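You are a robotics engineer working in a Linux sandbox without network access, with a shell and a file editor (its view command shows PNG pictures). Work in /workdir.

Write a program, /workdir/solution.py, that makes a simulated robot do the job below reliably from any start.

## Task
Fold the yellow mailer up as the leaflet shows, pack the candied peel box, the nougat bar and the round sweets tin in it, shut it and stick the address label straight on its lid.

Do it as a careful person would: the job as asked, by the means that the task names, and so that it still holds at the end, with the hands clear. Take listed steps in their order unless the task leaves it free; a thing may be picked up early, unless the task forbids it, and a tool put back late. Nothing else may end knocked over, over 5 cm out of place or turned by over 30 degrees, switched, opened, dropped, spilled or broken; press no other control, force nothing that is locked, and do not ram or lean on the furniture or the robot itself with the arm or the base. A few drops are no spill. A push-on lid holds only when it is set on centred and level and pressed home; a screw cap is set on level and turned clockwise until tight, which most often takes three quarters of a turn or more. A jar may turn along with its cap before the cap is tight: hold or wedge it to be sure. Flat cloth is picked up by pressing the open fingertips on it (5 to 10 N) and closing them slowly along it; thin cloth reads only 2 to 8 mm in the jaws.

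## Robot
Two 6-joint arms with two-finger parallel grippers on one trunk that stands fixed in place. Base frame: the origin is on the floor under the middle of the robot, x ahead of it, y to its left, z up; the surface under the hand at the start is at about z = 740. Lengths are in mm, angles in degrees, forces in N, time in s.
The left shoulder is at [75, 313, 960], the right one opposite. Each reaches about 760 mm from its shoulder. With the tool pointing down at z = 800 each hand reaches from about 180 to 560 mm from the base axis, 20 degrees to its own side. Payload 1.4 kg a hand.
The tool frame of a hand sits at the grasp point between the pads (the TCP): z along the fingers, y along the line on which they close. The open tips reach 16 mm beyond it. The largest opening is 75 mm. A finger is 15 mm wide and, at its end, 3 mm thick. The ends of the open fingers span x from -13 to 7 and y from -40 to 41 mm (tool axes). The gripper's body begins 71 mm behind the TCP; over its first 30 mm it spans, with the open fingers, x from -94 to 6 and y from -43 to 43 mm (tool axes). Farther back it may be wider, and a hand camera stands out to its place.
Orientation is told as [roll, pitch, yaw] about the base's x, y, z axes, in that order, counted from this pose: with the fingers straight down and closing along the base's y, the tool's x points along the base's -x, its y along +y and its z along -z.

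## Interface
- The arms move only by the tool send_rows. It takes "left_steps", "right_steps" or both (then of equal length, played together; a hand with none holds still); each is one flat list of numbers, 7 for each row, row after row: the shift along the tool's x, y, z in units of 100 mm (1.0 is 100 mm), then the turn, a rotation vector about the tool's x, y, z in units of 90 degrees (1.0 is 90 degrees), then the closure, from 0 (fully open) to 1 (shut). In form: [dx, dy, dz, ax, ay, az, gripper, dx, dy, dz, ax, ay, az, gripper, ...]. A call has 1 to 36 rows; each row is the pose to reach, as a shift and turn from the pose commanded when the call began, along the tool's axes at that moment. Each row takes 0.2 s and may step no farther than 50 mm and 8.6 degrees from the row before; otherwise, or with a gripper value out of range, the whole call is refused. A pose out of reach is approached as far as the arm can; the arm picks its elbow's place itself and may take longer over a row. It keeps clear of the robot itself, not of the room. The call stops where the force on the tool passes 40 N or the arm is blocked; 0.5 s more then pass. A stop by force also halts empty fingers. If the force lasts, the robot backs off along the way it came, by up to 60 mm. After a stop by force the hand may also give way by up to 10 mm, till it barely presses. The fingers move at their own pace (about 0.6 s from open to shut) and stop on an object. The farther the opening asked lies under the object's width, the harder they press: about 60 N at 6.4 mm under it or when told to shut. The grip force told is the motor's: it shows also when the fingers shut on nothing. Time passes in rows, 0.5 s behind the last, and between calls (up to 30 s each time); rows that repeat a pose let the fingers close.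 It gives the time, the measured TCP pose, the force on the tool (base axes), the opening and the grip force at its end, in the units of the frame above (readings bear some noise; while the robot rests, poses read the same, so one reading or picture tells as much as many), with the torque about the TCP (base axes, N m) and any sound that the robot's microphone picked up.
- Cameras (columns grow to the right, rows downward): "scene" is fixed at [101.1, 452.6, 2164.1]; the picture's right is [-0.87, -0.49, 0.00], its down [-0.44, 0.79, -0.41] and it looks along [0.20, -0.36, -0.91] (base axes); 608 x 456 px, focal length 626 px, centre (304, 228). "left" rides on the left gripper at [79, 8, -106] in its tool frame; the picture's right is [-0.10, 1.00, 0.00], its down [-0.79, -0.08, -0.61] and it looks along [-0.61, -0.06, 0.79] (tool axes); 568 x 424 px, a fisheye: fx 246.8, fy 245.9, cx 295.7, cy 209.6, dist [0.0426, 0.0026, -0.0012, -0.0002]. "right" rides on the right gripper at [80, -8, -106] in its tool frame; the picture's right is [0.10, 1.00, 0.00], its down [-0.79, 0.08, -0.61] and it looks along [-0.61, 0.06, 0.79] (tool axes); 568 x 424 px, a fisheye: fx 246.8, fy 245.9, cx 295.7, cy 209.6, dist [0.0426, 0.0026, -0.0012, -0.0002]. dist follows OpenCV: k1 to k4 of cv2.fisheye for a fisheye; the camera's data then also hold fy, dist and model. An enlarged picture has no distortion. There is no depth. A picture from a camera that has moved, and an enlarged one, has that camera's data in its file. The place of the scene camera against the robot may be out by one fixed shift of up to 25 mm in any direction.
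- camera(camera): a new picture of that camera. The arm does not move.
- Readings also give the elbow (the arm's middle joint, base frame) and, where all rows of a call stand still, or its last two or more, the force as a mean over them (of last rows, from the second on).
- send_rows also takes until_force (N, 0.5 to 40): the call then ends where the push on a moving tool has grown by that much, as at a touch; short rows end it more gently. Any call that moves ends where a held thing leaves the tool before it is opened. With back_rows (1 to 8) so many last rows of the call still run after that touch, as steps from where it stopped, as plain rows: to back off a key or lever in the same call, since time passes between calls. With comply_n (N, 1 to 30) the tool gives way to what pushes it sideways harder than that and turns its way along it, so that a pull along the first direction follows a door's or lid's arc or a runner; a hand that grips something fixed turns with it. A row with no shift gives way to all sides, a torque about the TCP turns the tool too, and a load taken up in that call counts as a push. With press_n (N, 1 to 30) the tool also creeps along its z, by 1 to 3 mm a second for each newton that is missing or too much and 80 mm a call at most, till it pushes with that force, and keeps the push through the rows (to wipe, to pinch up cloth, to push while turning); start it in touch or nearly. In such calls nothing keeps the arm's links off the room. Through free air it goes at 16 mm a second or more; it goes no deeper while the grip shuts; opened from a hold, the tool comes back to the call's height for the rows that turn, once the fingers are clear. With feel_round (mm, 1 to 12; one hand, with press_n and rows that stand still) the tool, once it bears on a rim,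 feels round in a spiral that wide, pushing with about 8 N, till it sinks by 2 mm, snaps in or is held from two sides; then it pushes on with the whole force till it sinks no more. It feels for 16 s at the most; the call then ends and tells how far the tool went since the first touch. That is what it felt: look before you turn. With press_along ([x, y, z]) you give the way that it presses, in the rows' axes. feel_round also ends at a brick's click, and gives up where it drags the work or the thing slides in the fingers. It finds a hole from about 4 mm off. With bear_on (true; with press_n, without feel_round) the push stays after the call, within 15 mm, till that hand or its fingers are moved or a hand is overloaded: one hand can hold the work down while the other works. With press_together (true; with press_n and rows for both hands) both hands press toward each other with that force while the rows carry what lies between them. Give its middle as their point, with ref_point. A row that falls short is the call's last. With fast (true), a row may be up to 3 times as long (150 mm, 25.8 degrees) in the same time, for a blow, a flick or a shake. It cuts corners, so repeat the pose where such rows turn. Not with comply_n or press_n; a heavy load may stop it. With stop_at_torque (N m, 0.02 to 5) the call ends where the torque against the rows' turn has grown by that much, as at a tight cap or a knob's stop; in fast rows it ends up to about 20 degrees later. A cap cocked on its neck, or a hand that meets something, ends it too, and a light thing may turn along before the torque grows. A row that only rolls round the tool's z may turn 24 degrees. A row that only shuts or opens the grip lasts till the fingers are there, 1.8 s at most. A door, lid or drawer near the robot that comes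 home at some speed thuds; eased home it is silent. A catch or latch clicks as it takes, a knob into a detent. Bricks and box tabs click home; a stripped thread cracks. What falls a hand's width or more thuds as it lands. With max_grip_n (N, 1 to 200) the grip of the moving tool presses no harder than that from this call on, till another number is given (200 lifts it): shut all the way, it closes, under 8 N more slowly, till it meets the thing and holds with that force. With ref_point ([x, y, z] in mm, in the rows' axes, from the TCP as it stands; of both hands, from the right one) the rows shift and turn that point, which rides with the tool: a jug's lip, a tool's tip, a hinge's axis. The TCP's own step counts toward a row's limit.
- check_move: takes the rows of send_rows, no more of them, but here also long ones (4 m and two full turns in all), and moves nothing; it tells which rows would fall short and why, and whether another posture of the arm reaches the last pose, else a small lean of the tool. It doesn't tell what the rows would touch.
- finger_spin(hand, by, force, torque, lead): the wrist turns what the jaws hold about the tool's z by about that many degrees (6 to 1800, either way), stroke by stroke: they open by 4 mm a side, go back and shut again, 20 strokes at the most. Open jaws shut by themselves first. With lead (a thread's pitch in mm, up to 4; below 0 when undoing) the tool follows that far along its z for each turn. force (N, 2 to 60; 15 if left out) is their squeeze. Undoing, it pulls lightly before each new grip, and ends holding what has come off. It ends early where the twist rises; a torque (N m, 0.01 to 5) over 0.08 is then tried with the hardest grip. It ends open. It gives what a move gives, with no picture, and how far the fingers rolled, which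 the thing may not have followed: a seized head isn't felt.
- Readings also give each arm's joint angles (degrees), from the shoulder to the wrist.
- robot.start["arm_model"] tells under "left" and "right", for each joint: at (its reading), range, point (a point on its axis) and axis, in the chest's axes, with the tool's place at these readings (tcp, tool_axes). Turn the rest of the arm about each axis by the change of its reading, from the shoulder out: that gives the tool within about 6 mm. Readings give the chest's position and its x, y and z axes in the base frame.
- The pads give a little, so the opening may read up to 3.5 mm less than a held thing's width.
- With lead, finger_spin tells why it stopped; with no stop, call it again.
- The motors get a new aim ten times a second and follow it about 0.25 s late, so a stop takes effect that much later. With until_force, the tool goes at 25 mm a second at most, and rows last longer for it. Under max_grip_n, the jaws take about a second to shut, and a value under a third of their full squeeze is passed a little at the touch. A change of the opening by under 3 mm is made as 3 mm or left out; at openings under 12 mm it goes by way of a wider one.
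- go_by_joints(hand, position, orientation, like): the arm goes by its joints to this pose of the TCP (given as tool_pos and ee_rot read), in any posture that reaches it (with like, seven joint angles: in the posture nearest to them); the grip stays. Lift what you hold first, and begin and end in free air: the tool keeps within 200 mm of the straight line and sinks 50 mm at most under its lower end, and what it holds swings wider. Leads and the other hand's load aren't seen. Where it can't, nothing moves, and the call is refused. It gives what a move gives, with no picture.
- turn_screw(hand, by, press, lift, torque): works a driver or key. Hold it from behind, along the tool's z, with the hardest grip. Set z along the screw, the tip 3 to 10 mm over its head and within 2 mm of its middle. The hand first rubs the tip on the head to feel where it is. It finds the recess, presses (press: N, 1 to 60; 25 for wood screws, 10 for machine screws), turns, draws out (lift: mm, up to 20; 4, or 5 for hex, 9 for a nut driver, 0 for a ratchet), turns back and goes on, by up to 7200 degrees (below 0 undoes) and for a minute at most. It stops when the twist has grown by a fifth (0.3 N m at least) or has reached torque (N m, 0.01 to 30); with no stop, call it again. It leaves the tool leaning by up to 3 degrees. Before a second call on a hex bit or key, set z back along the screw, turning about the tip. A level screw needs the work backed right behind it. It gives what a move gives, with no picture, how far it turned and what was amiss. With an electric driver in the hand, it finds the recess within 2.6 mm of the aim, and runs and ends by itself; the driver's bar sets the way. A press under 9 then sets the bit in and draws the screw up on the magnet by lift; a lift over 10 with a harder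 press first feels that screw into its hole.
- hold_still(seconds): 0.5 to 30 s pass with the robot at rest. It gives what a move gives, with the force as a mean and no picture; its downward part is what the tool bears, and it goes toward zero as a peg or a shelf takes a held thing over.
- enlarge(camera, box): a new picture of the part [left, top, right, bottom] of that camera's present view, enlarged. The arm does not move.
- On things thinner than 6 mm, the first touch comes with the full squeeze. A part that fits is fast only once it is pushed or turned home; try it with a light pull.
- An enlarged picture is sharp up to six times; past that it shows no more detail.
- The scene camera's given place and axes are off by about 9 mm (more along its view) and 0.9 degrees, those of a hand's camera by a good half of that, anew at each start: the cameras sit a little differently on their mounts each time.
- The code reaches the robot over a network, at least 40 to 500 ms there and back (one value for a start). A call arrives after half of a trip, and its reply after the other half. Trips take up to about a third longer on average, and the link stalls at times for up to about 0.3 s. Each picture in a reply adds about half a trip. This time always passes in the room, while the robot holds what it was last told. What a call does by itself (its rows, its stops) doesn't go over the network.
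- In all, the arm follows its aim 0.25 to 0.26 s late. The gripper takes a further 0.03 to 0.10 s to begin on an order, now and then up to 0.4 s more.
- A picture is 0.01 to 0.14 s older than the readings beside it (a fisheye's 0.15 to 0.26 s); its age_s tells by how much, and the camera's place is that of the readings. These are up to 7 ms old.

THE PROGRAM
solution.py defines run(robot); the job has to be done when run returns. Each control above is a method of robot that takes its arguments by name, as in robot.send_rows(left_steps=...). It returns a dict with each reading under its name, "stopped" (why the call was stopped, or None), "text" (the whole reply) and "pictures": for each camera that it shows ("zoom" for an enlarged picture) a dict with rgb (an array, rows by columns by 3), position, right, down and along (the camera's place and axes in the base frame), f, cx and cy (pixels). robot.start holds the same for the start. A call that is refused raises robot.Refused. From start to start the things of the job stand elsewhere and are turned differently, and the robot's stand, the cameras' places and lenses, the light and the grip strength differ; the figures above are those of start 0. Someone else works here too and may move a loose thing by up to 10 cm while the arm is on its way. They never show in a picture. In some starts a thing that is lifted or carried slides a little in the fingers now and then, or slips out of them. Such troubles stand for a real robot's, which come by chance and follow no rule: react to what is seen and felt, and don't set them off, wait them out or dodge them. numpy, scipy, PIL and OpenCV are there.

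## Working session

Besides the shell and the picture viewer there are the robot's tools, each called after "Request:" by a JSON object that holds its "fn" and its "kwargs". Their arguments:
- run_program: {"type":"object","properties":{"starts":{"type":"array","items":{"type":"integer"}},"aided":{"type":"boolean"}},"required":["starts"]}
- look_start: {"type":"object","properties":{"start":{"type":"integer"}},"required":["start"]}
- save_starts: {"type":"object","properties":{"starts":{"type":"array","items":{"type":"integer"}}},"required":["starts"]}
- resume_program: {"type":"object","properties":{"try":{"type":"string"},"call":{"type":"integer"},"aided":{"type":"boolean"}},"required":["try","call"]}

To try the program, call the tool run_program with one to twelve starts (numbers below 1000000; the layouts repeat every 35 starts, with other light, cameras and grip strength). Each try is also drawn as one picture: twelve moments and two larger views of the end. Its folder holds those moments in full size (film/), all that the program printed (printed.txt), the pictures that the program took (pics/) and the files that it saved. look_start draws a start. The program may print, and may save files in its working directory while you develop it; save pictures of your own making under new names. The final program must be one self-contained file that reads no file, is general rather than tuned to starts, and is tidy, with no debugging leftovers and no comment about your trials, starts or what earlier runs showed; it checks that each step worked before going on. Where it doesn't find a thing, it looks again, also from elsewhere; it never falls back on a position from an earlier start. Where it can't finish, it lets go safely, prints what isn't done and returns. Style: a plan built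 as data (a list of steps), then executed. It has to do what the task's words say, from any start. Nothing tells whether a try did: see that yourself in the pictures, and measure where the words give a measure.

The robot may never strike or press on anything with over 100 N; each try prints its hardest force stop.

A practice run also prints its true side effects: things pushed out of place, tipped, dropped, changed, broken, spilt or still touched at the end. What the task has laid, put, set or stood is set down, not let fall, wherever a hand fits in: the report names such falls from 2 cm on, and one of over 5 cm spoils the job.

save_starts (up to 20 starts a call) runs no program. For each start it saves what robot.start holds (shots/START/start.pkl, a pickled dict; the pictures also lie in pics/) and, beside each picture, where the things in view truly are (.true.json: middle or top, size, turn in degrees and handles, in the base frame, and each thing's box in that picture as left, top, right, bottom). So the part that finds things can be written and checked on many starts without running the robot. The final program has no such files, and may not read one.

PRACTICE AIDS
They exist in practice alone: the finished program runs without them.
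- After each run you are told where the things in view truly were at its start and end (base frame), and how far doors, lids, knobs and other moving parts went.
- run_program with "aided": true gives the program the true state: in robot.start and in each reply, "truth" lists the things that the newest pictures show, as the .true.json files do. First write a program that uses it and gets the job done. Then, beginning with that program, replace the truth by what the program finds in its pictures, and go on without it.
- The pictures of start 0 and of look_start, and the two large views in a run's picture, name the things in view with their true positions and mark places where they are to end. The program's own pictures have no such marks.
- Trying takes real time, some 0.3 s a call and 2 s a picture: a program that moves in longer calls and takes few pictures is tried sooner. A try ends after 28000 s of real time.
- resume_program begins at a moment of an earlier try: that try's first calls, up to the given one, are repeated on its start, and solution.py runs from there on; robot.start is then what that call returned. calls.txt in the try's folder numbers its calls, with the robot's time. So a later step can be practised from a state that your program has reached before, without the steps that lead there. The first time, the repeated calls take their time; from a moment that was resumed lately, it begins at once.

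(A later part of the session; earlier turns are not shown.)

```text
truly, at the end (base frame, mm): yellow mailer middle [402.0, 29.0, 741.0], turned -69.0 degrees; nougat bar middle [397.0, 32.0, 768.0], turned -68.0 degrees; address label middle [413.0, 12.0, 814.0], turned -68.0 degrees; order board middle [422.0, 529.0, 744.0], turned 60.0 degrees; label feeder middle [424.0, -260.0, 777.0], turned -76.0 degrees; yellow mailer left wall top middle [371.0, 108.0, 815.0], turned to 87.8 degrees (shut 90.0, open 0.0); yellow mailer left outer wall middle [370.0, 111.0, 778.0], turned to 89.6 degrees (shut 90.0, open 0.0); yellow mailer left inner wall middle [373.0, 105.0, 779.0], turned to 91.7 degrees (shut 90.0, open 0.0); yellow mailer left lid wing middle [376.0, 102.0, 785.0], turned to 89.9 degrees (shut 90.0, open 0.0)
truly, parts that move: yellow mailer left inner wall turns from 90 (shut) to 0 (open) degrees: 0 at the start, 0 to 124.4 on the way, 91.7 at the end; yellow mailer left wall top turns from 90 (shut) to 0 (open) degrees: 0 at the start, -0.3 to 89.5 on the way, 87.8 at the end; yellow mailer right inner wall turns from 90 (shut) to 0 (open) degrees: 0 at the start, 0 to 107.2 on the way, 90.5 at the end; yellow mailer left outer wall turns from 90 (shut) to 0 (open) degrees: -0 at the start, -0 to 90.4 on the way, 89.6 at the end; yellow mailer left front ear turns from 90 (shut) to 0 (open) degrees: -0 at the start, -4.9 to 167.6 on the way, 89.8 at the end; yellow mailer right wall top turns from 90 (shut) to 0 (open) degrees: 0 at the start, -0.4 to 97.6 on the way, 89 at the end; yellow mailer left back ear turns from 90 (shut) to 0 (open) degrees: 0 at the start, -5.9 to 148.3 on the way, 89.5 at the end; yellow mailer left lid wing turns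 from 90 (shut) to 0 (open) degrees: 0 at the start, 0 to 152.4 on the way, 89.9 at the end
The mailer is folded, packed, shut and labelled.

start 269: the program ran to its end; ended at 1168 s after 593 calls; force stops 0; side effects: none; picture: runs/103_start269/film.png
truly, at the start (base frame, mm): yellow mailer middle [415.0, -22.0, 741.0], turned -100.0 degrees; candied peel box middle [518.0, 396.0, 757.0], turned -22.0 degrees; yellow mailer inside top [419.0, -23.0, 743.0], turned -100.0 degrees; nougat bar middle [543.0, 473.0, 757.0], turned -15.0 degrees; round sweets tin middle [494.0, 320.0, 757.0], turned -18.0 degrees; address label middle [360.0, -373.0, 815.0], turned -69.0 degrees; yellow mailer right front ear middle [309.0, -114.0, 741.0], turned to -0.0 degrees (shut 90.0, open 0.0); yellow mailer right outer wall middle [394.0, -145.0, 741.0], turned to -0.0 degrees (shut 90.0, open 0.0); yellow mailer front wall middle [327.0, -7.0, 741.0], turned to 0.0 degrees (shut 90.0, open 0.0); yellow mailer right wall top middle [387.0, -185.0, 741.0], turned to 0.0 degrees (shut 90.0, open 0.0); yellow mailer right inner wall middle [381.0, -223.0, 741.0], turned to 0.0 degrees (shut 90.0, open 0.0); yellow mailer left inner wall middle [450.0, 179.0, 741.0], turned to 0.0 degrees (shut 90.0, open 0.0); yellow mailer right back ear middle [485.0, -145.0, 741.0], turned to 0.0 degrees (shut 90.0, open 0.0); order board middle [518.0, 396.0, 744.0], turned -18.0 degrees; yellow mailer left wall top middle [444.0, 140.0, 741.0], turned to 0.0 degrees (shut 90.0, open 0.0); yellow mailer back wall middle [505.0, -38.0, 741.0], turned to -0.0 degrees (shut 90.0, open 0.0)
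truly, at the end (base frame, mm): nougat bar middle [420.0, 11.0, 768.0], turned -64.0 degrees; address label middle [434.0, -2.0, 814.0], turned -64.0 degrees; label feeder middle [400.0, -358.0, 777.0], turned -69.0 degrees; order board middle [519.0, 397.0, 744.0], turned -18.0 degrees; yellow mailer left wall top middle [385.0, 90.0, 815.0], turned to 86.4 degrees (shut 90.0, open 0.0)
truly, parts that move: yellow mailer right front ear turns from 90 (shut) to 0 (open) degrees: -0 at the start, -6.5 to 162.7 on the way, 89.8 at the end; yellow mailer right outer wall turns from 90 (shut) to 0 (open) degrees: -0 at the start, -0.1 to 90.4 on the way, 89.6 at the end; yellow mailer front wall turns from 90 (shut) to 0 (open) degrees: 0 at the start, 0 to 139.4 on the way, 89.3 at the end; yellow mailer right wall top turns from 90 (shut) to 0 (open) degrees: 0 at the start, -0.3 to 90 on the way, 89.4 at the end; yellow mailer right inner wall turns from 90 (shut) to 0 (open) degrees: 0 at the start, 0 to 132.3 on the way, 90.1 at the end; yellow mailer left inner wall turns from 90 (shut) to 0 (open) degrees: 0 at the start, 0 to 125.5 on the way, 93 at the end; yellow mailer right back ear turns from 90 (shut) to 0 (open) degrees: 0 at the start, -6.7 to 172 on the way, 90 at the end; yellow mailer left wall top turns from 90 (shut) to 0 (open) degrees: 0 at the start, -0.5 to 88.2 on the way, 86.4 at the end
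The mailer is folded, packed, shut and labelled.

start 270: the program ran to its end; ended at 1176 s after 569 calls; force stops 0; side effects: none; picture: runs/103_start270/film.png
truly, at the start (base frame, mm): yellow mailer middle [331.0, 108.0, 741.0], turned -107.0 degrees; candied peel box middle [380.0, 434.0, 757.0], turned 76.0 degrees; yellow mailer inside top [335.0, 107.0, 743.0], turned -107.0 degrees; nougat bar middle [302.0, 447.0, 757.0], turned 83.0 degrees; round sweets tin middle [459.0, 420.0, 757.0], turned 80.0 degrees; address label middle [321.0, -322.0, 815.0], turned -104.0 degrees; label feeder middle [362.0, -332.0, 777.0], turned -104.0 degrees; order board middle [380.0, 434.0, 744.0], turned 80.0 degrees; yellow mailer left inner wall middle [390.0, 303.0, 741.0], turned to 0.0 degrees (shut 90.0, open 0.0); yellow mailer left wall top middle [379.0, 266.0, 741.0], turned to 0.0 degrees (shut 90.0, open 0.0); yellow mailer left front ear middle [277.0, 238.0, 741.0], turned to -0.0 degrees (shut 90.0, open 0.0); yellow mailer left outer wall middle [367.0, 227.0, 741.0], turned to -0.0 degrees (shut 90.0, open 0.0); yellow mailer left back ear middle [448.0, 186.0, 741.0], turned to 0.0 degrees (shut 90.0, open 0.0); yellow mailer right inner wall middle [271.0, -87.0, 741.0], turned to 0.0 degrees (shut 90.0, open 0.0); yellow mailer front wall middle [244.0, 134.0, 741.0], turned to 0.0 degrees (shut 90.0, open 0.0); yellow mailer right wall top middle [283.0, -50.0, 741.0], turned to 0.0 degrees (shut 90.0, open 0.0)
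truly, at the end (base frame, mm): yellow mailer middle [392.0, 12.0, 741.0], turned -91.0 degrees; nougat bar middle [387.0, 12.0, 768.0], turned -91.0 degrees; address label middle [393.0, -8.0, 814.0], turned -90.0 degrees; label feeder middle [362.0, -332.0, 777.0], turned -104.0 degrees; order board middle [381.0, 434.0, 744.0], turned 80.0 degrees; yellow mailer left wall top middle [393.0, 98.0, 815.0], turned to 89.6 degrees (shut 90.0, open 0.0)
truly, parts that move: yellow mailer left inner wall turns from 90 (shut) to 0 (open) degrees: 0 at the start, 0 to 125.3 on the way, 89.8 at the end; yellow mailer left wall top turns from 90 (shut) to 0 (open) degrees: 0 at the start, -0.5 to 91.2 on the way, 89.6 at the end; yellow mailer left front ear turns from 90 (shut) to 0 (open) degrees: -0 at the start, -4 to 169.3 on the way, 89.5 at the end; yellow mailer left outer wall turns from 90 (shut) to 0 (open) degrees: -0 at the start, -0.1 to 90.3 on the way, 89.6 at the end; yellow mailer left back ear turns from 90 (shut) to 0 (open) degrees: 0 at the start, -1 to 145.5 on the way, 89.5 at the end; yellow mailer right inner wall turns from 90 (shut) to 0 (open) degrees: 0 at the start, 0 to 133.8 on the way, 86.3 at the end; yellow mailer front wall turns from 90 (shut) to 0 (open) degrees: 0 at the start, 0 to 137.8 on the way, 89.3 at the end; yellow mailer right wall top turns from 90 (shut) to 0 (open) degrees: 0 at the start, -0.3 to 94.2 on the way, 93.2 at the end
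The mailer is folded, packed, shut and labelled.

start 271: the program ran to its end; ended at 1196 s after 572 calls; force stops 0; side effects: none; picture: runs/103_start271/film.png
truly, at the start (base frame, mm): yellow mailer middle [436.0, -41.0, 741.0], turned -85.0 degrees; candied peel box middle [450.0, 369.0, 757.0], turned 126.0 degrees; yellow mailer inside top [440.0, -41.0, 743.0], turned -85.0 degrees; nougat bar middle [388.0, 318.0, 757.0], turned 133.0 degrees; round sweets tin middle [511.0, 421.0, 757.0], turned 130.0 degrees; address label middle [434.0, -393.0, 815.0], turned -92.0 degrees; label feeder middle [477.0, -394.0, 777.0], turned -92.0 degrees; yellow mailer left inner wall middle [419.0, 162.0, 741.0], turned to 0.0 degrees (shut 90.0, open 0.0); yellow mailer left wall top middle [422.0, 123.0, 741.0], turned to 0.0 degrees (shut 90.0, open 0.0); yellow mailer right inner wall middle [452.0, -245.0, 741.0], turned to 0.0 degrees (shut 90.0, open 0.0); yellow mailer left front ear middle [338.0, 60.0, 741.0], turned to -0.0 degrees (shut 90.0, open 0.0); order board middle [450.0, 369.0, 744.0], turned 130.0 degrees; yellow mailer left outer wall middle [426.0, 83.0, 741.0], turned to -0.0 degrees (shut 90.0, open 0.0); yellow mailer right wall top middle [449.0, -206.0, 741.0], turned to 0.0 degrees (shut 90.0, open 0.0); yellow mailer right front ear middle [356.0, -157.0, 741.0], turned to -0.0 degrees (shut 90.0, open 0.0); yellow mailer right outer wall middle [446.0, -166.0, 741.0], turned to -0.0 degrees (shut 90.0, open 0.0)
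truly, at the end (base frame, mm): nougat bar middle [408.0, 26.0, 768.0], turned 89.0 degrees; address label middle [413.0, 0.0, 814.0], turned -90.0 degrees; label feeder middle [477.0, -394.0, 777.0], turned -92.0 degrees; order board middle [450.0, 369.0, 744.0], turned 130.0 degrees; yellow mailer left wall top middle [410.0, 104.0, 815.0], turned to 89.2 degrees (shut 90.0, open 0.0); yellow mailer left front ear middle [380.0, 104.0, 777.0], turned to 89.5 degrees (shut 90.0, open 0.0); yellow mailer left outer wall middle [410.0, 108.0, 778.0], turned to 89.6 degrees (shut 90.0, open 0.0)
truly, parts that move: yellow mailer left inner wall turns from 90 (shut) to 0 (open) degrees: 0 at the start, 0 to 124.2 on the way, 90.3 at the end; yellow mailer left wall top turns from 90 (shut) to 0 (open) degrees: 0 at the start, -0.7 to 91.1 on the way, 89.2 at the end; yellow mailer right inner wall turns from 90 (shut) to 0 (open) degrees: 0 at the start, -0.1 to 132.7 on the way, 89.1 at the end; yellow mailer left front ear turns from 90 (shut) to 0 (open) degrees: -0 at the start, -6.7 to 161.4 on the way, 89.5 at the end; yellow mailer left outer wall turns from 90 (shut) to 0 (open) degrees: -0 at the start, -0 to 90.3 on the way, 89.6 at the end; yellow mailer right wall top turns from 90 (shut) to 0 (open) degrees: 0 at the start, -0.6 to 91.3 on the way, 90.3 at the end; yellow mailer right front ear turns from 90 (shut) to 0 (open) degrees: -0 at the start, -6.7 to 163.1 on the way, 89.7 at the end; yellow mailer right outer wall turns from 90 (shut) to 0 (open) degrees: -0 at the start, -0 to 90.4 on the way, 89.6 at the end
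The mailer is folded, packed, shut and labelled.

start 272: the program ran to its end; ended at 1188 s after 585 calls; force stops 0; side effects: none; picture: runs/103_start272/film.png
truly, at the start (base frame, mm): yellow mailer middle [453.0, 24.0, 741.0], turned -59.0 degrees; candied peel box middle [426.0, 418.0, 757.0], turned 124.0 degrees; yellow mailer inside top [456.0, 26.0, 743.0], turned -59.0 degrees; nougat bar middle [363.0, 368.0, 757.0], turned 131.0 degrees; round sweets tin middle [489.0, 467.0, 757.0], turned 128.0 degrees; address label middle [362.0, -387.0, 815.0], turned -73.0 degrees; yellow mailer front wall middle [376.0, -23.0, 741.0], turned to 0.0 degrees (shut 90.0, open 0.0); yellow mailer left front ear middle [320.0, 71.0, 741.0], turned to -0.0 degrees (shut 90.0, open 0.0); yellow mailer right front ear middle [433.0, -115.0, 741.0], turned to -0.0 degrees (shut 90.0, open 0.0); yellow mailer left outer wall middle [388.0, 131.0, 741.0], turned to -0.0 degrees (shut 90.0, open 0.0); order board middle [426.0, 418.0, 744.0], turned 128.0 degrees; yellow mailer left wall top middle [368.0, 165.0, 741.0], turned to 0.0 degrees (shut 90.0, open 0.0); yellow mailer right outer wall middle [517.0, -83.0, 741.0], turned to -0.0 degrees (shut 90.0, open 0.0); yellow mailer left inner wall middle [347.0, 199.0, 741.0], turned to 0.0 degrees (shut 90.0, open 0.0); yellow mailer right wall top middle [538.0, -117.0, 741.0], turned to 0.0 degrees (shut 90.0, open 0.0); yellow mailer back wall middle [530.0, 71.0, 741.0], turned to -0.0 degrees (shut 90.0, open 0.0)
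truly, at the end (base frame, mm): yellow mailer middle [416.0, 21.0, 741.0], turned -66.0 degrees; nougat bar middle [402.0, 29.0, 768.0], turned 114.0 degrees; address label middle [426.0, 6.0, 814.0], turned -66.0 degrees; label feeder middle [403.0, -375.0, 777.0], turned -73.0 degrees; order board middle [427.0, 418.0, 744.0], turned 128.0 degrees; yellow mailer left wall top middle [382.0, 99.0, 815.0], turned to 87.3 degrees (shut 90.0, open 0.0); yellow mailer left outer wall middle [380.0, 102.0, 778.0], turned to 89.6 degrees (shut 90.0, open 0.0); yellow mailer left front ear middle [354.0, 87.0, 777.0], turned to 89.9 degrees (shut 90.0, open 0.0); yellow mailer left inner wall middle [383.0, 96.0, 779.0], turned to 92.1 degrees (shut 90.0, open 0.0); yellow mailer left lid wing middle [387.0, 93.0, 785.0], turned to 89.2 degrees (shut 90.0, open 0.0)
truly, parts that move: yellow mailer front wall turns from 90 (shut) to 0 (open) degrees: 0 at the start, 0 to 137.7 on the way, 89.3 at the end; yellow mailer left front ear turns from 90 (shut) to 0 (open) degrees: -0 at the start, -4 to 169.1 on the way, 89.9 at the end; yellow mailer right front ear turns from 90 (shut) to 0 (open) degrees: -0 at the start, -4 to 163.8 on the way, 89.7 at the end; yellow mailer left outer wall turns from 90 (shut) to 0 (open) degrees: -0 at the start, -0 to 90.7 on the way, 89.6 at the end; yellow mailer left wall top turns from 90 (shut) to 0 (open) degrees: 0 at the start, -0.6 to 89.6 on the way, 87.3 at the end; yellow mailer right outer wall turns from 90 (shut) to 0 (open) degrees: -0 at the start, -0.1 to 90.4 on the way, 89.6 at the end; yellow mailer left inner wall turns from 90 (shut) to 0 (open) degrees: 0 at the start, 0 to 125.1 on the way, 92.1 at the end; yellow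 mailer right wall top turns from 90 (shut) to 0 (open) degrees: 0 at the start, -0.5 to 90.2 on the way, 89.8 at the end
The mailer is folded, packed, shut and labelled.

start 273: the program ran to its end; ended at 1339 s after 604 calls; force stops 0; side effects: none; picture: runs/103_start273/film.png
truly, at the start (base frame, mm): yellow mailer middle [323.0, 4.0, 741.0], turned -80.0 degrees; candied peel box middle [435.0, 417.0, 757.0], turned -11.0 degrees; yellow mailer inside top [327.0, 5.0, 743.0], turned -80.0 degrees; nougat bar middle [445.0, 496.0, 757.0], turned -4.0 degrees; round sweets tin middle [425.0, 338.0, 757.0], turned -7.0 degrees; address label middle [387.0, -367.0, 815.0], turned -65.0 degrees; yellow mailer front wall middle [234.0, -12.0, 741.0], turned to 0.0 degrees (shut 90.0, open 0.0); yellow mailer right front ear middle [255.0, -119.0, 741.0], turned to -0.0 degrees (shut 90.0, open 0.0); yellow mailer right outer wall middle [345.0, -119.0, 741.0], turned to -0.0 degrees (shut 90.0, open 0.0); yellow mailer right wall top middle [352.0, -158.0, 741.0], turned to 0.0 degrees (shut 90.0, open 0.0); yellow mailer back wall middle [412.0, 20.0, 741.0], turned to -0.0 degrees (shut 90.0, open 0.0); yellow mailer left front ear middle [216.0, 95.0, 741.0], turned to -0.0 degrees (shut 90.0, open 0.0); yellow mailer right back ear middle [430.0, -87.0, 741.0], turned to 0.0 degrees (shut 90.0, open 0.0); yellow mailer left outer wall middle [300.0, 127.0, 741.0], turned to -0.0 degrees (shut 90.0, open 0.0); yellow mailer right inner wall middle [360.0, -197.0, 741.0], turned to 0.0 degrees (shut 90.0, open 0.0); yellow mailer left back ear middle [391.0, 127.0, 741.0], turned to 0.0 degrees (shut 90.0, open 0.0)
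truly, at the end (base frame, mm): yellow mailer middle [421.0, 18.0, 741.0], turned -64.0 degrees; nougat bar middle [415.0, 16.0, 768.0], turned -65.0 degrees; address label middle [433.0, -3.0, 814.0], turned -65.0 degrees; label feeder middle [426.0, -349.0, 777.0], turned -65.0 degrees; order board middle [435.0, 417.0, 744.0], turned -7.0 degrees; yellow mailer left wall top middle [384.0, 95.0, 815.0], turned to 88.1 degrees (shut 90.0, open 0.0); blue t-shirt middle [641.0, -350.0, 776.0], its own corners (two of the hem, then the upper outer ends) [[562.0, -355.0, 745.0], [634.0, -347.0, 745.0], [690.0, -449.0, 745.0], [586.0, -274.0, 745.0]], the middle of its top edge [725.0, -373.0, 749.0], 20% lying open
truly, parts that move: yellow mailer front wall turns from 90 (shut) to 0 (open) degrees: 0 at the start, 0 to 139.2 on the way, 89.3 at the end; yellow mailer right front ear turns from 90 (shut) to 0 (open) degrees: -0 at the start, -6.2 to 163.8 on the way, 89.7 at the end; yellow mailer right outer wall turns from 90 (shut) to 0 (open) degrees: -0 at the start, -0 to 90.4 on the way, 89.6 at the end; yellow mailer right wall top turns from 90 (shut) to 0 (open) degrees: 0 at the start, -0.3 to 90.3 on the way, 88.8 at the end; yellow mailer back wall turns from 90 (shut) to 0 (open) degrees: -0 at the start, -0 to 139.7 on the way, 91 at the end; yellow mailer left front ear turns from 90 (shut) to 0 (open) degrees: -0 at the start, -6.2 to 167.9 on the way, 89.8 at the end; yellow mailer right back ear turns from 90 (shut) to 0 (open) degrees: 0 at the start, -7.1 to 162.5 on the way, 89.5 at the end; yellow mailer left outer wall turns from 90 (shut) to 0 (open) degrees: -0 at the start, -0 to 91.6 on the way, 89.6 at the end
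The mailer is folded, packed, shut and labelled.

start 274: the program ran to its end; ended at 1386 s after 601 calls; force stops 0; side effects: none; picture: runs/103_start274/film.png
truly, at the start (base frame, mm): yellow mailer middle [310.0, -18.0, 742.0], turned -111.0 degrees; candied peel box middle [374.0, 350.0, 758.0], turned 32.0 degrees; yellow mailer inside top [314.0, -19.0, 743.0], turned -111.0 degrees; nougat bar middle [326.0, 415.0, 758.0], turned 39.0 degrees; round sweets tin middle [421.0, 286.0, 758.0], turned 36.0 degrees; address label middle [301.0, -368.0, 815.0], turned -103.0 degrees; yellow mailer front wall middle [226.0, 14.0, 741.0], turned to 0.0 degrees (shut 90.0, open 0.0); yellow mailer right outer wall middle [265.0, -135.0, 742.0], turned to -0.0 degrees (shut 90.0, open 0.0); yellow mailer right front ear middle [188.0, -88.0, 741.0], turned to -0.0 degrees (shut 90.0, open 0.0); yellow mailer back wall middle [395.0, -51.0, 742.0], turned to -0.0 degrees (shut 90.0, open 0.0); yellow mailer right wall top middle [251.0, -172.0, 742.0], turned to 0.0 degrees (shut 90.0, open 0.0); yellow mailer right back ear middle [354.0, -152.0, 742.0], turned to -0.0 degrees (shut 90.0, open 0.0); order board middle [374.0, 350.0, 745.0], turned 36.0 degrees; yellow mailer right inner wall middle [237.0, -209.0, 742.0], turned to 0.0 degrees (shut 90.0, open 0.0); yellow mailer left front ear middle [266.0, 116.0, 741.0], turned to -0.0 degrees (shut 90.0, open 0.0); yellow mailer left outer wall middle [355.0, 99.0, 742.0], turned to 0.0 degrees (shut 90.0, open 0.0)
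truly, at the end (base frame, mm): yellow mailer middle [396.0, 16.0, 741.0], turned -90.0 degrees; nougat bar middle [390.0, 18.0, 768.0], turned -91.0 degrees; address label middle [398.0, -2.0, 814.0], turned -90.0 degrees; label feeder middle [343.0, -378.0, 777.0], turned -103.0 degrees; order board middle [374.0, 350.0, 744.0], turned 36.0 degrees; yellow mailer left wall top middle [396.0, 102.0, 815.0], turned to 88.2 degrees (shut 90.0, open 0.0); yellow mailer left front ear middle [366.0, 102.0, 777.0], turned to 89.5 degrees (shut 90.0, open 0.0)
truly, parts that move: yellow mailer front wall turns from 90 (shut) to 0 (open) degrees: 0 at the start, 0 to 139.8 on the way, 89.3 at the end; yellow mailer right outer wall turns from 90 (shut) to 0 (open) degrees: -0 at the start, -0.1 to 90.4 on the way, 89.6 at the end; yellow mailer right front ear turns from 90 (shut) to 0 (open) degrees: -0 at the start, -6.7 to 163.5 on the way, 89.8 at the end; yellow mailer back wall turns from 90 (shut) to 0 (open) degrees: -0 at the start, -0 to 138.4 on the way, 91 at the end; yellow mailer right wall top turns from 90 (shut) to 0 (open) degrees: 0 at the start, -0.8 to 91 on the way, 90.1 at the end; yellow mailer right back ear turns from 90 (shut) to 0 (open) degrees: -0 at the start, -5.4 to 162.8 on the way, 89.7 at the end; yellow mailer right inner wall turns from 90 (shut) to 0 (open) degrees: 0 at the start, 0 to 132 on the way, 89.4 at the end; yellow mailer left front ear turns from 90 (shut) to 0 (open) degrees: -0 at the start, -6.7 to 152.3 on the way, 89.5 at the end
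The mailer is folded, packed, shut and labelled.

start 275: the program ran to its end; ended at 1201 s after 589 calls; force stops 0; side effects: none; picture: runs/103_start275/film.png
truly, at the start (base frame, mm): yellow mailer middle [380.0, -89.0, 741.0], turned -116.0 degrees; candied peel box middle [397.0, 297.0, 757.0], turned -65.0 degrees; yellow mailer inside top [384.0, -90.0, 743.0], turned -116.0 degrees; nougat bar middle [467.0, 336.0, 757.0], turned -58.0 degrees; round sweets tin middle [327.0, 258.0, 757.0], turned -61.0 degrees; address label middle [372.0, -456.0, 815.0], turned -62.0 degrees; yellow mailer right front ear middle [252.0, -148.0, 741.0], turned to -0.0 degrees (shut 90.0, open 0.0); yellow mailer right outer wall middle [325.0, -201.0, 741.0], turned to -0.0 degrees (shut 90.0, open 0.0); yellow mailer front wall middle [299.0, -49.0, 741.0], turned to 0.0 degrees (shut 90.0, open 0.0); order board middle [397.0, 297.0, 744.0], turned -61.0 degrees; yellow mailer right wall top middle [308.0, -237.0, 741.0], turned to 0.0 degrees (shut 90.0, open 0.0); yellow mailer right inner wall middle [291.0, -272.0, 741.0], turned to 0.0 degrees (shut 90.0, open 0.0); yellow mailer right back ear middle [413.0, -226.0, 741.0], turned to 0.0 degrees (shut 90.0, open 0.0); yellow mailer left front ear middle [348.0, 48.0, 741.0], turned to -0.0 degrees (shut 90.0, open 0.0); yellow mailer back wall middle [462.0, -128.0, 741.0], turned to -0.0 degrees (shut 90.0, open 0.0); yellow mailer left inner wall middle [470.0, 95.0, 741.0], turned to 0.0 degrees (shut 90.0, open 0.0)
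truly, at the end (base frame, mm): yellow mailer middle [402.0, 14.0, 741.0], turned -66.0 degrees; nougat bar middle [395.0, 11.0, 768.0], turned -67.0 degrees; address label middle [412.0, -2.0, 814.0], turned -66.0 degrees; label feeder middle [410.0, -436.0, 777.0], turned -62.0 degrees; order board middle [397.0, 297.0, 744.0], turned -61.0 degrees; yellow mailer left wall top middle [368.0, 92.0, 815.0], turned to 89.7 degrees (shut 90.0, open 0.0)
truly, parts that move: yellow mailer right front ear turns from 90 (shut) to 0 (open) degrees: -0 at the start, -5.8 to 162.6 on the way, 89.5 at the end; yellow mailer right outer wall turns from 90 (shut) to 0 (open) degrees: -0 at the start, -0 to 90.4 on the way, 89.6 at the end; yellow mailer front wall turns from 90 (shut) to 0 (open) degrees: 0 at the start, 0 to 138.9 on the way, 89.3 at the end; yellow mailer right wall top turns from 90 (shut) to 0 (open) degrees: 0 at the start, -0.6 to 91.4 on the way, 90.3 at the end; yellow mailer right inner wall turns from 90 (shut) to 0 (open) degrees: 0 at the start, 0 to 132.8 on the way, 89.1 at the end; yellow mailer right back ear turns from 90 (shut) to 0 (open) degrees: 0 at the start, -6.7 to 156.7 on the way, 89.5 at the end; yellow mailer left front ear turns from 90 (shut) to 0 (open) degrees: -0 at the start, -5.8 to 156 on the way, 89.5 at the end; yellow mailer back wall turns from 90 (shut) to 0 (open) degrees: -0 at the start, -0 to 139.2 on the way, 91 at the end
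The mailer is folded, packed, shut and labelled.

start 296: the program ran to its end; ended at 1142 s after 567 calls; force stops 0; side effects: none; picture: runs/103_start296/film.png
truly, at the start (base frame, mm): yellow mailer middle [357.0, 28.0, 741.0], turned -124.0 degrees; candied peel box middle [391.0, 392.0, 757.0], turned -80.0 degrees; yellow mailer inside top [361.0, 26.0, 743.0], turned -124.0 degrees; nougat bar middle [469.0, 412.0, 757.0], turned -73.0 degrees; round sweets tin middle [313.0, 373.0, 757.0], turned -76.0 degrees; address label middle [276.0, -376.0, 815.0], turned -100.0 degrees; label feeder middle [319.0, -384.0, 777.0], turned -100.0 degrees; yellow mailer left front ear middle [344.0, 168.0, 741.0], turned to -0.0 degrees (shut 90.0, open 0.0); order board middle [391.0, 392.0, 744.0], turned -76.0 degrees; yellow mailer left wall top middle [449.0, 165.0, 741.0], turned to 0.0 degrees (shut 90.0, open 0.0); yellow mailer left outer wall middle [427.0, 132.0, 741.0], turned to -0.0 degrees (shut 90.0, open 0.0); yellow mailer left inner wall middle [471.0, 197.0, 741.0], turned to 0.0 degrees (shut 90.0, open 0.0); yellow mailer front wall middle [282.0, 78.0, 741.0], turned to 0.0 degrees (shut 90.0, open 0.0); yellow mailer right inner wall middle [243.0, -142.0, 741.0], turned to 0.0 degrees (shut 90.0, open 0.0); yellow mailer right lid wing middle [448.0, -158.0, 741.0], turned to 0.0 degrees (shut 90.0, open 0.0); yellow mailer right wall top middle [265.0, -109.0, 741.0], turned to 0.0 degrees (shut 90.0, open 0.0)
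truly, at the end (base frame, mm): yellow mailer middle [402.0, 18.0, 741.0], turned -76.0 degrees; nougat bar middle [395.0, 20.0, 768.0], turned -75.0 degrees; address label middle [412.0, -2.0, 814.0], turned -77.0 degrees; label feeder middle [319.0, -384.0, 777.0], turned -100.0 degrees; order board middle [391.0, 392.0, 744.0], turned -76.0 degrees; yellow mailer left wall top middle [382.0, 101.0, 815.0], turned to 88.6 degrees (shut 90.0, open 0.0); yellow mailer left outer wall middle [381.0, 104.0, 778.0], turned to 89.6 degrees (shut 90.0, open 0.0); yellow mailer left inner wall middle [383.0, 97.0, 779.0], turned to 90.8 degrees (shut 90.0, open 0.0); yellow mailer left lid wing middle [386.0, 94.0, 785.0], turned to 89.2 degrees (shut 90.0, open 0.0)
truly, parts that move: yellow mailer left front ear turns from 90 (shut) to 0 (open) degrees: -0 at the start, -5.3 to 167.5 on the way, 89.7 at the end; yellow mailer left wall top turns from 90 (shut) to 0 (open) degrees: 0 at the start, -0.4 to 90.5 on the way, 88.6 at the end; yellow mailer left outer wall turns from 90 (shut) to 0 (open) degrees: -0 at the start, -0 to 90.8 on the way, 89.6 at the end; yellow mailer left inner wall turns from 90 (shut) to 0 (open) degrees: 0 at the start, 0 to 124.7 on the way, 90.8 at the end; yellow mailer front wall turns from 90 (shut) to 0 (open) degrees: 0 at the start, 0 to 138.6 on the way, 89.3 at the end; yellow mailer right inner wall turns from 90 (shut) to 0 (open) degrees: 0 at the start, 0 to 132 on the way, 90 at the end; yellow mailer right lid wing turns from 90 (shut) to 0 (open) degrees: 0 at the start, 0 to 155.4 on the way, 91.2 at the end; yellow mailer right wall top turns from 90 (shut) to 0 (open) degrees: 0 at the start, -0.4 to 90.7 on the way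, 89.5 at the end
The mailer is folded, packed, shut and labelled.
```

```bash
cd /workdir && cp final.py final_103_ok.py && cat /tmp/cs2.py && python3 /tmp/cs2.py 103
```

```text
import glob,os,sys
from PIL import Image,ImageDraw
runs=sorted(glob.glob('runs/%s_start*'%sys.argv[1]),key=lambda r:int(r.split('start')[1]))
W,H=216,162
S=Image.new('RGB',(6*W,((len(runs)+2)//3)*H))
for i,r in enumerate(runs):
    ps=sorted(glob.glob(r+'/pics/*.png'),key=lambda p:int(os.path.basename(p).split('_')[0]))
    lefts=[k for k,p in enumerate(ps) if p.endswith('_left.png') and k>30 and k<len(ps)-(14 if 'labelled' in open(r+'/printed.txt').read() else 0)]
    print(r[-3:],len(lefts),end='; ')
    for j,p in enumerate((ps[min(lefts[-1]+3,len(ps)-1)] if lefts else ps[-2],ps[-1])):
        im=Image.open(p); im.thumbnail((W,H)); S.paste(im,((i%3*2+j)*W,i//3*H))
    ImageDraw.Draw(S).text((i%3*2*W+4,i//3*H+4),r.split('start')[1],fill='white')
S.save('pics/t.png')
265 8; 266 6; 267 6; 268 6; 269 6; 270 6; 271 6; 272 8; 273 6; 274 6; 275 6; 296 6; 
```

View /workdir/pics/t.png

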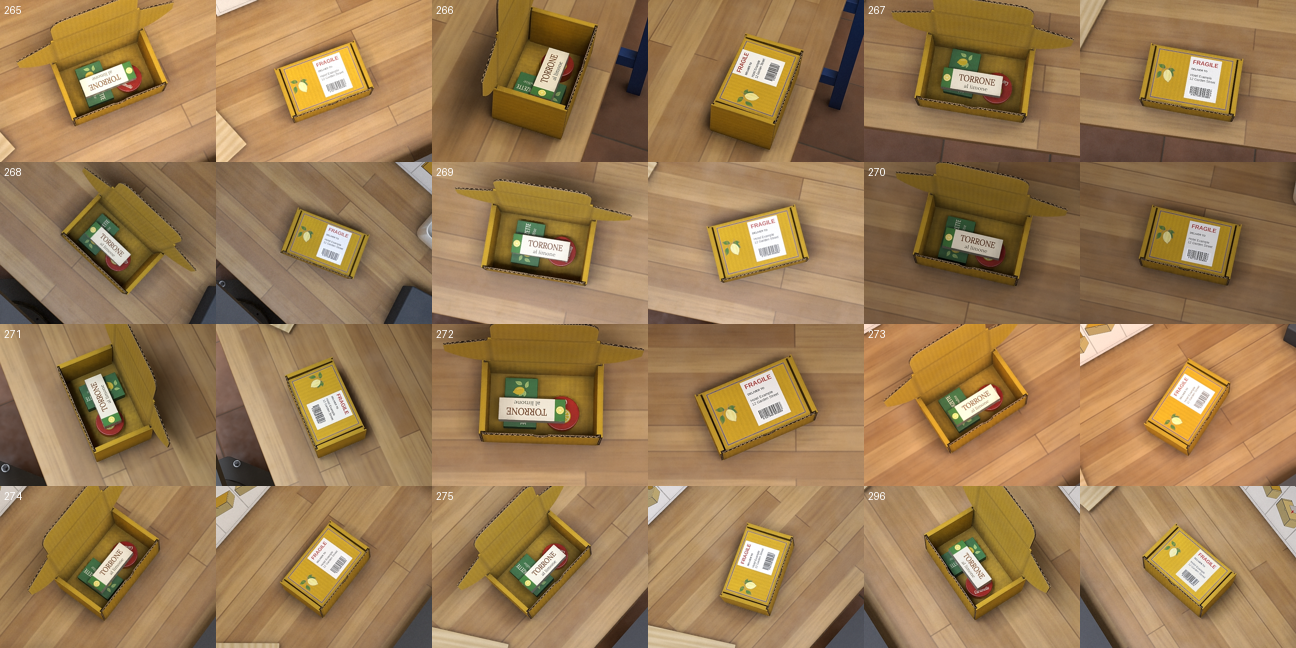

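```bash
cd /workdir && cat /tmp/c3.py && python3 /tmp/c3.py runs/103_start265 runs/103_start272
```

```text
import glob,os,sys
from PIL import Image,ImageDraw
W,H=150,112
runs=sys.argv[1:]
S=Image.new('RGB',(9*W,3*len(runs)*H))
for n,r in enumerate(runs):
    ps=sorted(glob.glob(r+'/pics/*.png'),key=lambda p:int(os.path.basename(p).split('_')[0]))
    lefts=[k for k,p in enumerate(ps) if p.endswith('_left.png') and k>30 and k<len(ps)-14]
    sel=ps[lefts[0]-1:lefts[-1]+2][:27]
    for i,p in enumerate(sel):
        im=Image.open(p); im.thumbnail((W,H)); S.paste(im,(i%9*W,(3*n+i//9)*H))
        ImageDraw.Draw(S).text((i%9*W+4,(3*n+i//9)*H+4),r[-3:]+' '+os.path.basename(p)[:-4],fill='white')
S.save('pics/t.png')
```

View /workdir/pics/t.png

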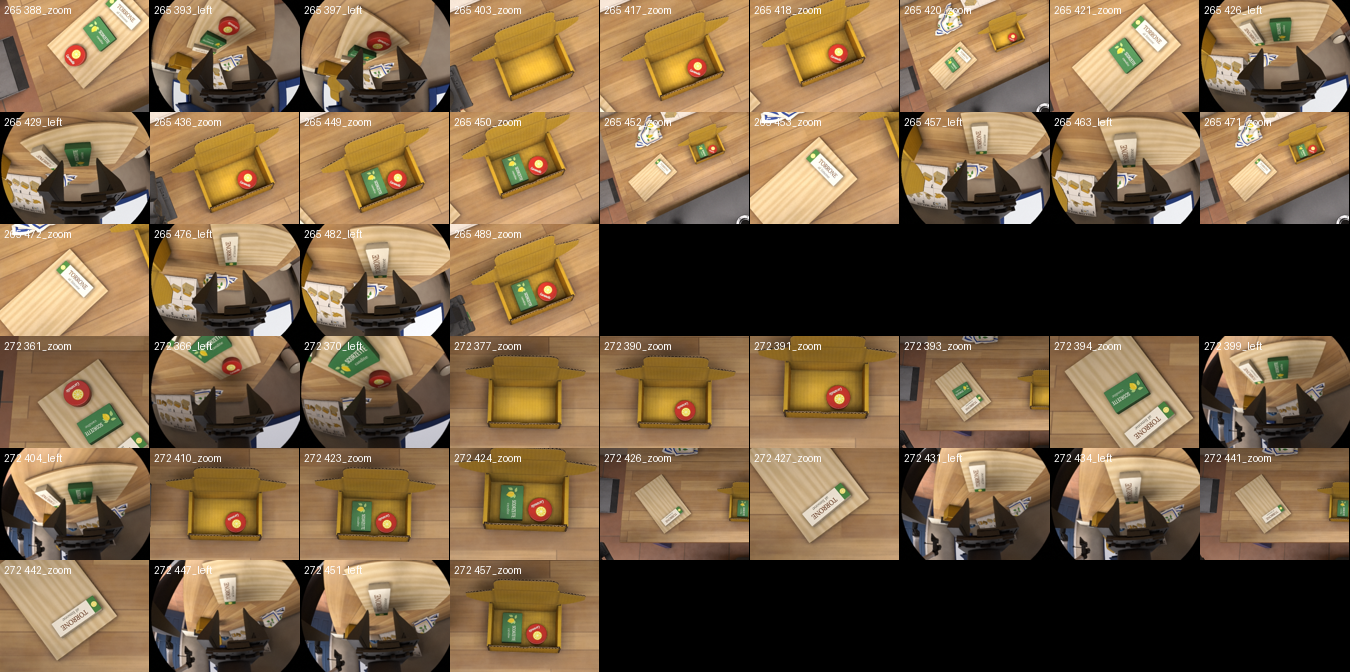

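```bash
cd /workdir && ls runs/103_start265; sed -n 462,472p runs/103_start265/calls.txt | cut -c1-260; echo; sed -n 433,442p runs/103_start272/calls.txt | cut -c1-260; echo; grep -n -i -E "force|stop|thud" runs/103_start268/calls.txt | cut -c1-240 | head -20; for r in runs/103_*; do echo $r $(grep -c -i -E "thud|left the|leaves" $r/calls.txt); done; grep -n "^def pack" -B75 -A40 solution.py | sed -n 1,130p
```

```text
calls.txt
film
film.png
pics
printed.txt
solution.py
462 923.0 s send_rows
463 924.4 s send_rows
464 925.8 s send_rows
465 927.2 s send_rows
466 929.0 s send_rows
467 935.6 s hold_still
468 937.2 s send_rows
469 939.2 s send_rows
470 942.8 s send_rows
471 942.9 s enlarge
472 947.2 s send_rows

433 899.0 s send_rows
434 900.4 s send_rows
435 901.9 s send_rows
436 903.4 s send_rows
437 905.2 s send_rows
438 911.9 s hold_still
439 913.5 s send_rows
440 915.6 s send_rows
441 919.2 s send_rows
442 919.4 s enlarge

runs/103_start265 0
runs/103_start266 0
runs/103_start267 0
runs/103_start268 0
runs/103_start269 0
runs/103_start270 0
runs/103_start271 0
runs/103_start272 0
runs/103_start273 0
runs/103_start274 0
runs/103_start275 0
runs/103_start296 0
1534-def holds(rig, good):
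1535-    return abs(rig.arm['left'].width - good.width + 1) < 5
1536-
1537-
1538-def hover_look(rig, thing, pose, least):
1539-    """Where the left hand's camera sees a thing that is near this pose; None if it isn't there."""
1540-    rig.wait(0.5)
1541-    view, yaw = rig.look('left'), int(untwist(pose)[5])
1542-    pose, likeness = recognise(view, looks(rig, thing), pose[:2, 3], 90, range(yaw - 12, yaw + 13, 6), 6)
1543-    return pose if likeness > least else None
1544-
1545-
1546-def pick_up(rig, good, pose):
1547-    """Look at a thing from above, feel for what it stands on, and lift it; tells whether the jaws have it."""
1548-    arm, thing, gap = rig.arm['left'], good.thing, min(good.width + 22, OPEN)
1549-    foot = lambda turn: pose @ flat_pose(0, 0, turn, -thing.depth)
1550-
1551-    def spare(turn):
1552-        poses = [foot(turn) @ holding_pose(good, z) for z in (0, 100)]
1553-        free = min(min(arm.margin(T), clearance(T, gap, rig.mailer.pose, (-140, -56, 0), (140, 60, 245)))
1554-                   for T in poses)
1555-        return min(free, 22) - 4 * foot(turn)[0, 0]
1556-    turn = max(good.turns, key=spare)
1557-    rig.box, arm.point = foot(turn), TIP
1558-    fly(rig, -1, holding_pose(good, 60), gap, 40, 3)
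1559-    pose = hover_look(rig, thing, pose, LIKE - 0.08)
1560-    if pose is not None:
1561-        rig.box = foot(turn)
1562-        rig.reach(70, 1.5, left=[rig.box @ holding_pose(good, z) for z in (40, 24)])
1563-        again = hover_look(rig, thing, pose, LIKE)
1564-        pose = pose if again is None or np.linalg.norm((again - pose)[:2, 3]) < 22 else None
1565-    if pose is not None:
1566-        go(rig, -1, [Way(holding_pose(good, -4), -3 * UP)], 30, 3)
1567-        rig.box = raised(rig.box, apply(inv(rig.box), arm.tip)[2] - 3)
1568-        go(rig, -1, [holding_pose(good)], 30, 2)
1569-        go(rig, -1, [Way(holding_pose(good), gap=0)], 30, 6, max_grip_n=5)
1570-        if not holds(rig, good):
1571-            go(rig, -1, [Way(holding_pose(good), gap=OPEN)], 30, 3)
1572-    go(rig, -1, [holding_pose(good, 30), holding_pose(good, 100)], 80)
1573-    return arm.gap == 0 and holds(rig, good)
1574-
1575-
1576-def put_in(rig, good):
1577-    """Carry a thing over the mailer's wall, set it down inside and let go; tells whether it was felt to get there."""
1578-    arm, arrived = rig.arm['left'], False
1579-    at = lambda z: raised(good.place @ holding_pose(good), z)
1580-    beside, *over = carrying_poses(good)
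1581-    rig.box = rig.mailer.pose
1582-    rig.move(160, left=rig.route('left', rig.box @ beside))
1583-    if holds(rig, good):
1584-        see(rig)
1585-        rig.reach(110, 1.5, left=[rig.box @ T for T in over])
1586-        if holds(rig, good):
1587-            go(rig, -1, [at(14)], 55, 1)
1588-            go(rig, -1, [Way(at(-1), -2 * UP)], 25, 3)
1589-            sunk = np.clip((inv(rig.box) @ arm.pose - at(0))[2, 3], -4, 20)
1590-            go(rig, -1, [at(sunk)], 25)
1591-            arrived = holds(rig, good) and sunk < 15
1592-            go(rig, -1, [Way(at(sunk), gap=good.width + 7)], 25, 4)
1593-            go(rig, -1, [at(30 + sunk)], 35)
1594-        go(rig, -1, [*over[::-1], beside], 110)
1595-    go(rig, -1, [Way(beside, gap=OPEN)])
1596-    return arrived
1597-
1598-
1599-def is_packed(rig, good, arrived):
1600-    """Whether a thing is seen in the mailer; where the walls or other things hide it, what the hand felt decides."""
1601-    park(rig, -1)
1602-    see(rig)
1603-    top = good.place[2, 3] + good.thing.depth
1604-    inside = [lying_on(look, CARD_COLOUR)._replace(top=top) for look in looks(rig, good.thing)]
1605-    pose, likeness = recognise(rig.zoom(around(rig.box[:2, 3], 100, TABLE + 20)), inside, rig.box[:2, 3], 100)
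1606-    return in_mailer(rig, pose) if likeness > LIKE - 0.15 * arrived else arrived
1607-
1608-
1609:def pack(rig, good):
1610-    pose = find(rig, good.thing, -1)
1611-    if in_mailer(rig, pose):
1612-        return True
1613-    lifted = pick_up(rig, good, pose)
1614-    arrived = lifted and put_in(rig, good)
1615-    if not arrived:
1616-        rig.missed.add(good.thing.name)
1617-    return lifted and is_packed(rig, good, arrived)
1618-
1619-
1620-# ---- Shutting the lid ----
1621-
1622-LID_HINGE = np.array([54, 74.35])      # v and z of the lid's crease
1623-LID = 102.6                            # from there to the tuck's crease
1624-LID_PRINT = rectangle(-70.5, 70.5, 132.3, 224.3)
1625-
1626-
1627-def radial(angle, along, off=0.):
1628-    """A step in v and z: along a panel that leans by this angle toward the robot, and off its outer face."""
1629-    c, s = polar(angle, 1)
1630-    return np.array([off * c - along * s, along * c + off * s])
1631-
1632-
1633-def lid_grip_pose(side, back=0.):
1634-    """The jaws on the upright lid, reaching in over a flat wing."""
1635-    return hand_pose([side * 60, 54, 140], [0, 0, 1], side * 66) @ rigid(p=[0, 0, -back])
1636-
1637-
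1638-def has_card(rig, side):
1639-    return 1.2 < rig.arm[HAND[side]].width < 8
1640-
1641-
1642-def hold_lid(rig, side):
1643-    rig.arm[HAND[side]].point = TIP
1644-    fly(rig, side, lid_grip_pose(side, 85), 50, 40, 3)
1645-    rig.reach(80, 2, **{HAND[side]: rig.box @ lid_grip_pose(side)})
1646-    go(rig, side, [Way(lid_grip_pose(side), gap=0)], 30, 5, max_grip_n=35)
1647-
1648-
1649-def bend_lid_back(rig, side, angle):
```

View /workdir/runs/103_start268/film.png

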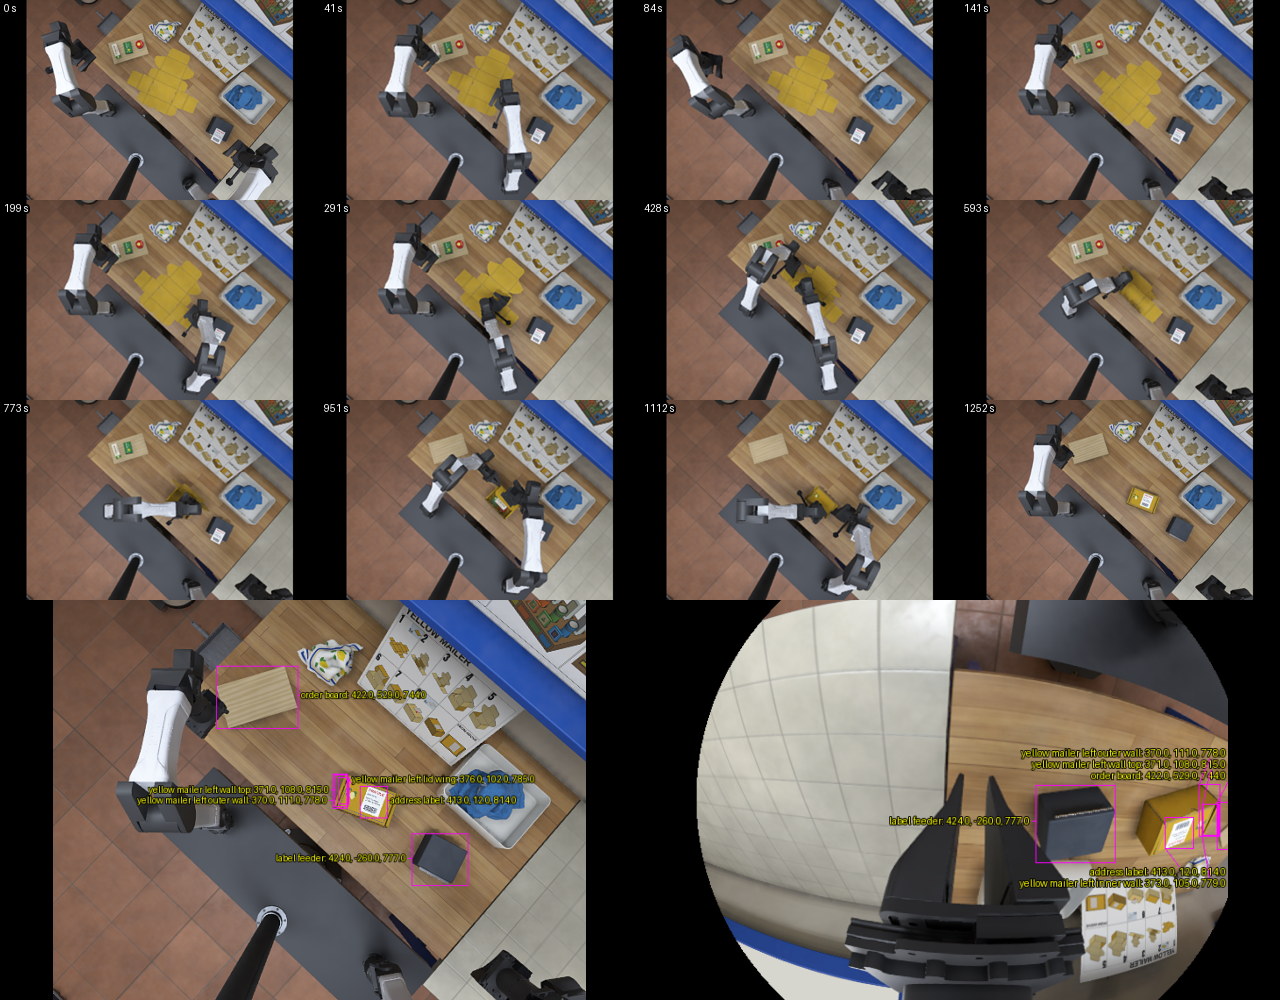

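```bash
cd /workdir && head -3 runs/103_start265/calls.txt; awk '$1>=450 && $1<=490' runs/103_start265/calls.txt | awk '{printf "%s:%s:%s  ",$1,$2,$4}'; echo; echo; awk '$1>=425 && $1<=458' runs/103_start272/calls.txt | awk '{printf "%s:%s:%s  ",$1,$2,$4}'; echo; ls runs/103_start265/pics | grep png | sort -n | tail -50 | tr '\n' ' '; grep -n -E "open\(|import |print\(|note|truth|\.save|imwrite" solution.py
```

```text
1 2.8 s send_rows
2 2.9 s camera
3 3.4 s enlarge
450:897.0:enlarge  451:898.0:enlarge  452:903.0:send_rows  453:904.5:send_rows  454:906.7:send_rows  455:907.7:send_rows  456:911.3:send_rows  457:915.5:send_rows  458:917.5:send_rows  459:918.5:send_rows  460:919.5:send_rows  461:920.6:send_rows  462:923.0:send_rows  463:924.4:send_rows  464:925.8:send_rows  465:927.2:send_rows  466:929.0:send_rows  467:935.6:hold_still  468:937.2:send_rows  469:939.2:send_rows  470:942.8:send_rows  471:942.9:enlarge  472:947.2:send_rows  473:948.6:send_rows  474:950.2:send_rows  475:951.2:send_rows  476:952.9:send_rows  477:954.3:send_rows  478:955.7:send_rows  479:957.5:send_rows  480:959.5:send_rows  481:966.1:hold_still  482:968.7:send_rows  483:972.5:send_rows  484:972.6:enlarge  485:977.1:send_rows  486:978.7:send_rows  487:980.3:send_rows  488:983.1:send_rows  489:984.1:send_rows  490:985.5:send_rows  

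425:883.0:send_rows  426:884.0:send_rows  427:885.1:send_rows  428:888.6:send_rows  429:892.9:send_rows  430:895.0:send_rows  431:896.0:send_rows  432:897.1:send_rows  433:899.0:send_rows  434:900.4:send_rows  435:901.9:send_rows  436:903.4:send_rows  437:905.2:send_rows  438:911.9:hold_still  439:913.5:send_rows  440:915.6:send_rows  441:919.2:send_rows  442:919.4:enlarge  443:923.8:send_rows  444:925.2:send_rows  445:926.9:send_rows  446:928.0:send_rows  447:929.6:send_rows  448:931.1:send_rows  449:932.5:send_rows  450:934.2:send_rows  451:936.2:send_rows  452:942.9:hold_still  453:945.5:send_rows  454:949.4:send_rows  455:949.6:enlarge  456:954.2:send_rows  457:955.9:send_rows  458:957.0:send_rows  
331_zoom.png 345_zoom.png 346_zoom.png 384_zoom.png 385_zoom.png 387_zoom.png 388_zoom.png 393_left.png 397_left.png 403_zoom.png 417_zoom.png 418_zoom.png 420_zoom.png 421_zoom.png 426_left.png 429_left.png 436_zoom.png 449_zoom.png 450_zoom.png 452_zoom.png 453_zoom.png 457_left.png 463_left.png 471_zoom.png 472_zoom.png 476_left.png 482_left.png 489_zoom.png 500_zoom.png 501_zoom.png 502_zoom.png 523_zoom.png 537_zoom.png 546_zoom.png 558_zoom.png 564_zoom.png 596_zoom.png 597_zoom.png 599_zoom.png 600_zoom.png 602_zoom.png 603_zoom.png 610_left.png 624_zoom.png 642_zoom.png 643_zoom.png 644_zoom.png 664_zoom.png 665_zoom.png 666_zoom.png 9:import re
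10:from collections import namedtuple
11:from contextlib import suppress
13:import cv2
14:import numpy as np
15:from scipy.optimize import least_squares
16:from scipy.spatial.transform import Rotation as Rot
2276:            print(f'Could not {what}: {why}.', 'Not done:', '; '.join(what for what, *_ in PLAN[done:]))
2278:    print('The mailer is folded, packed, shut and labelled.')
```

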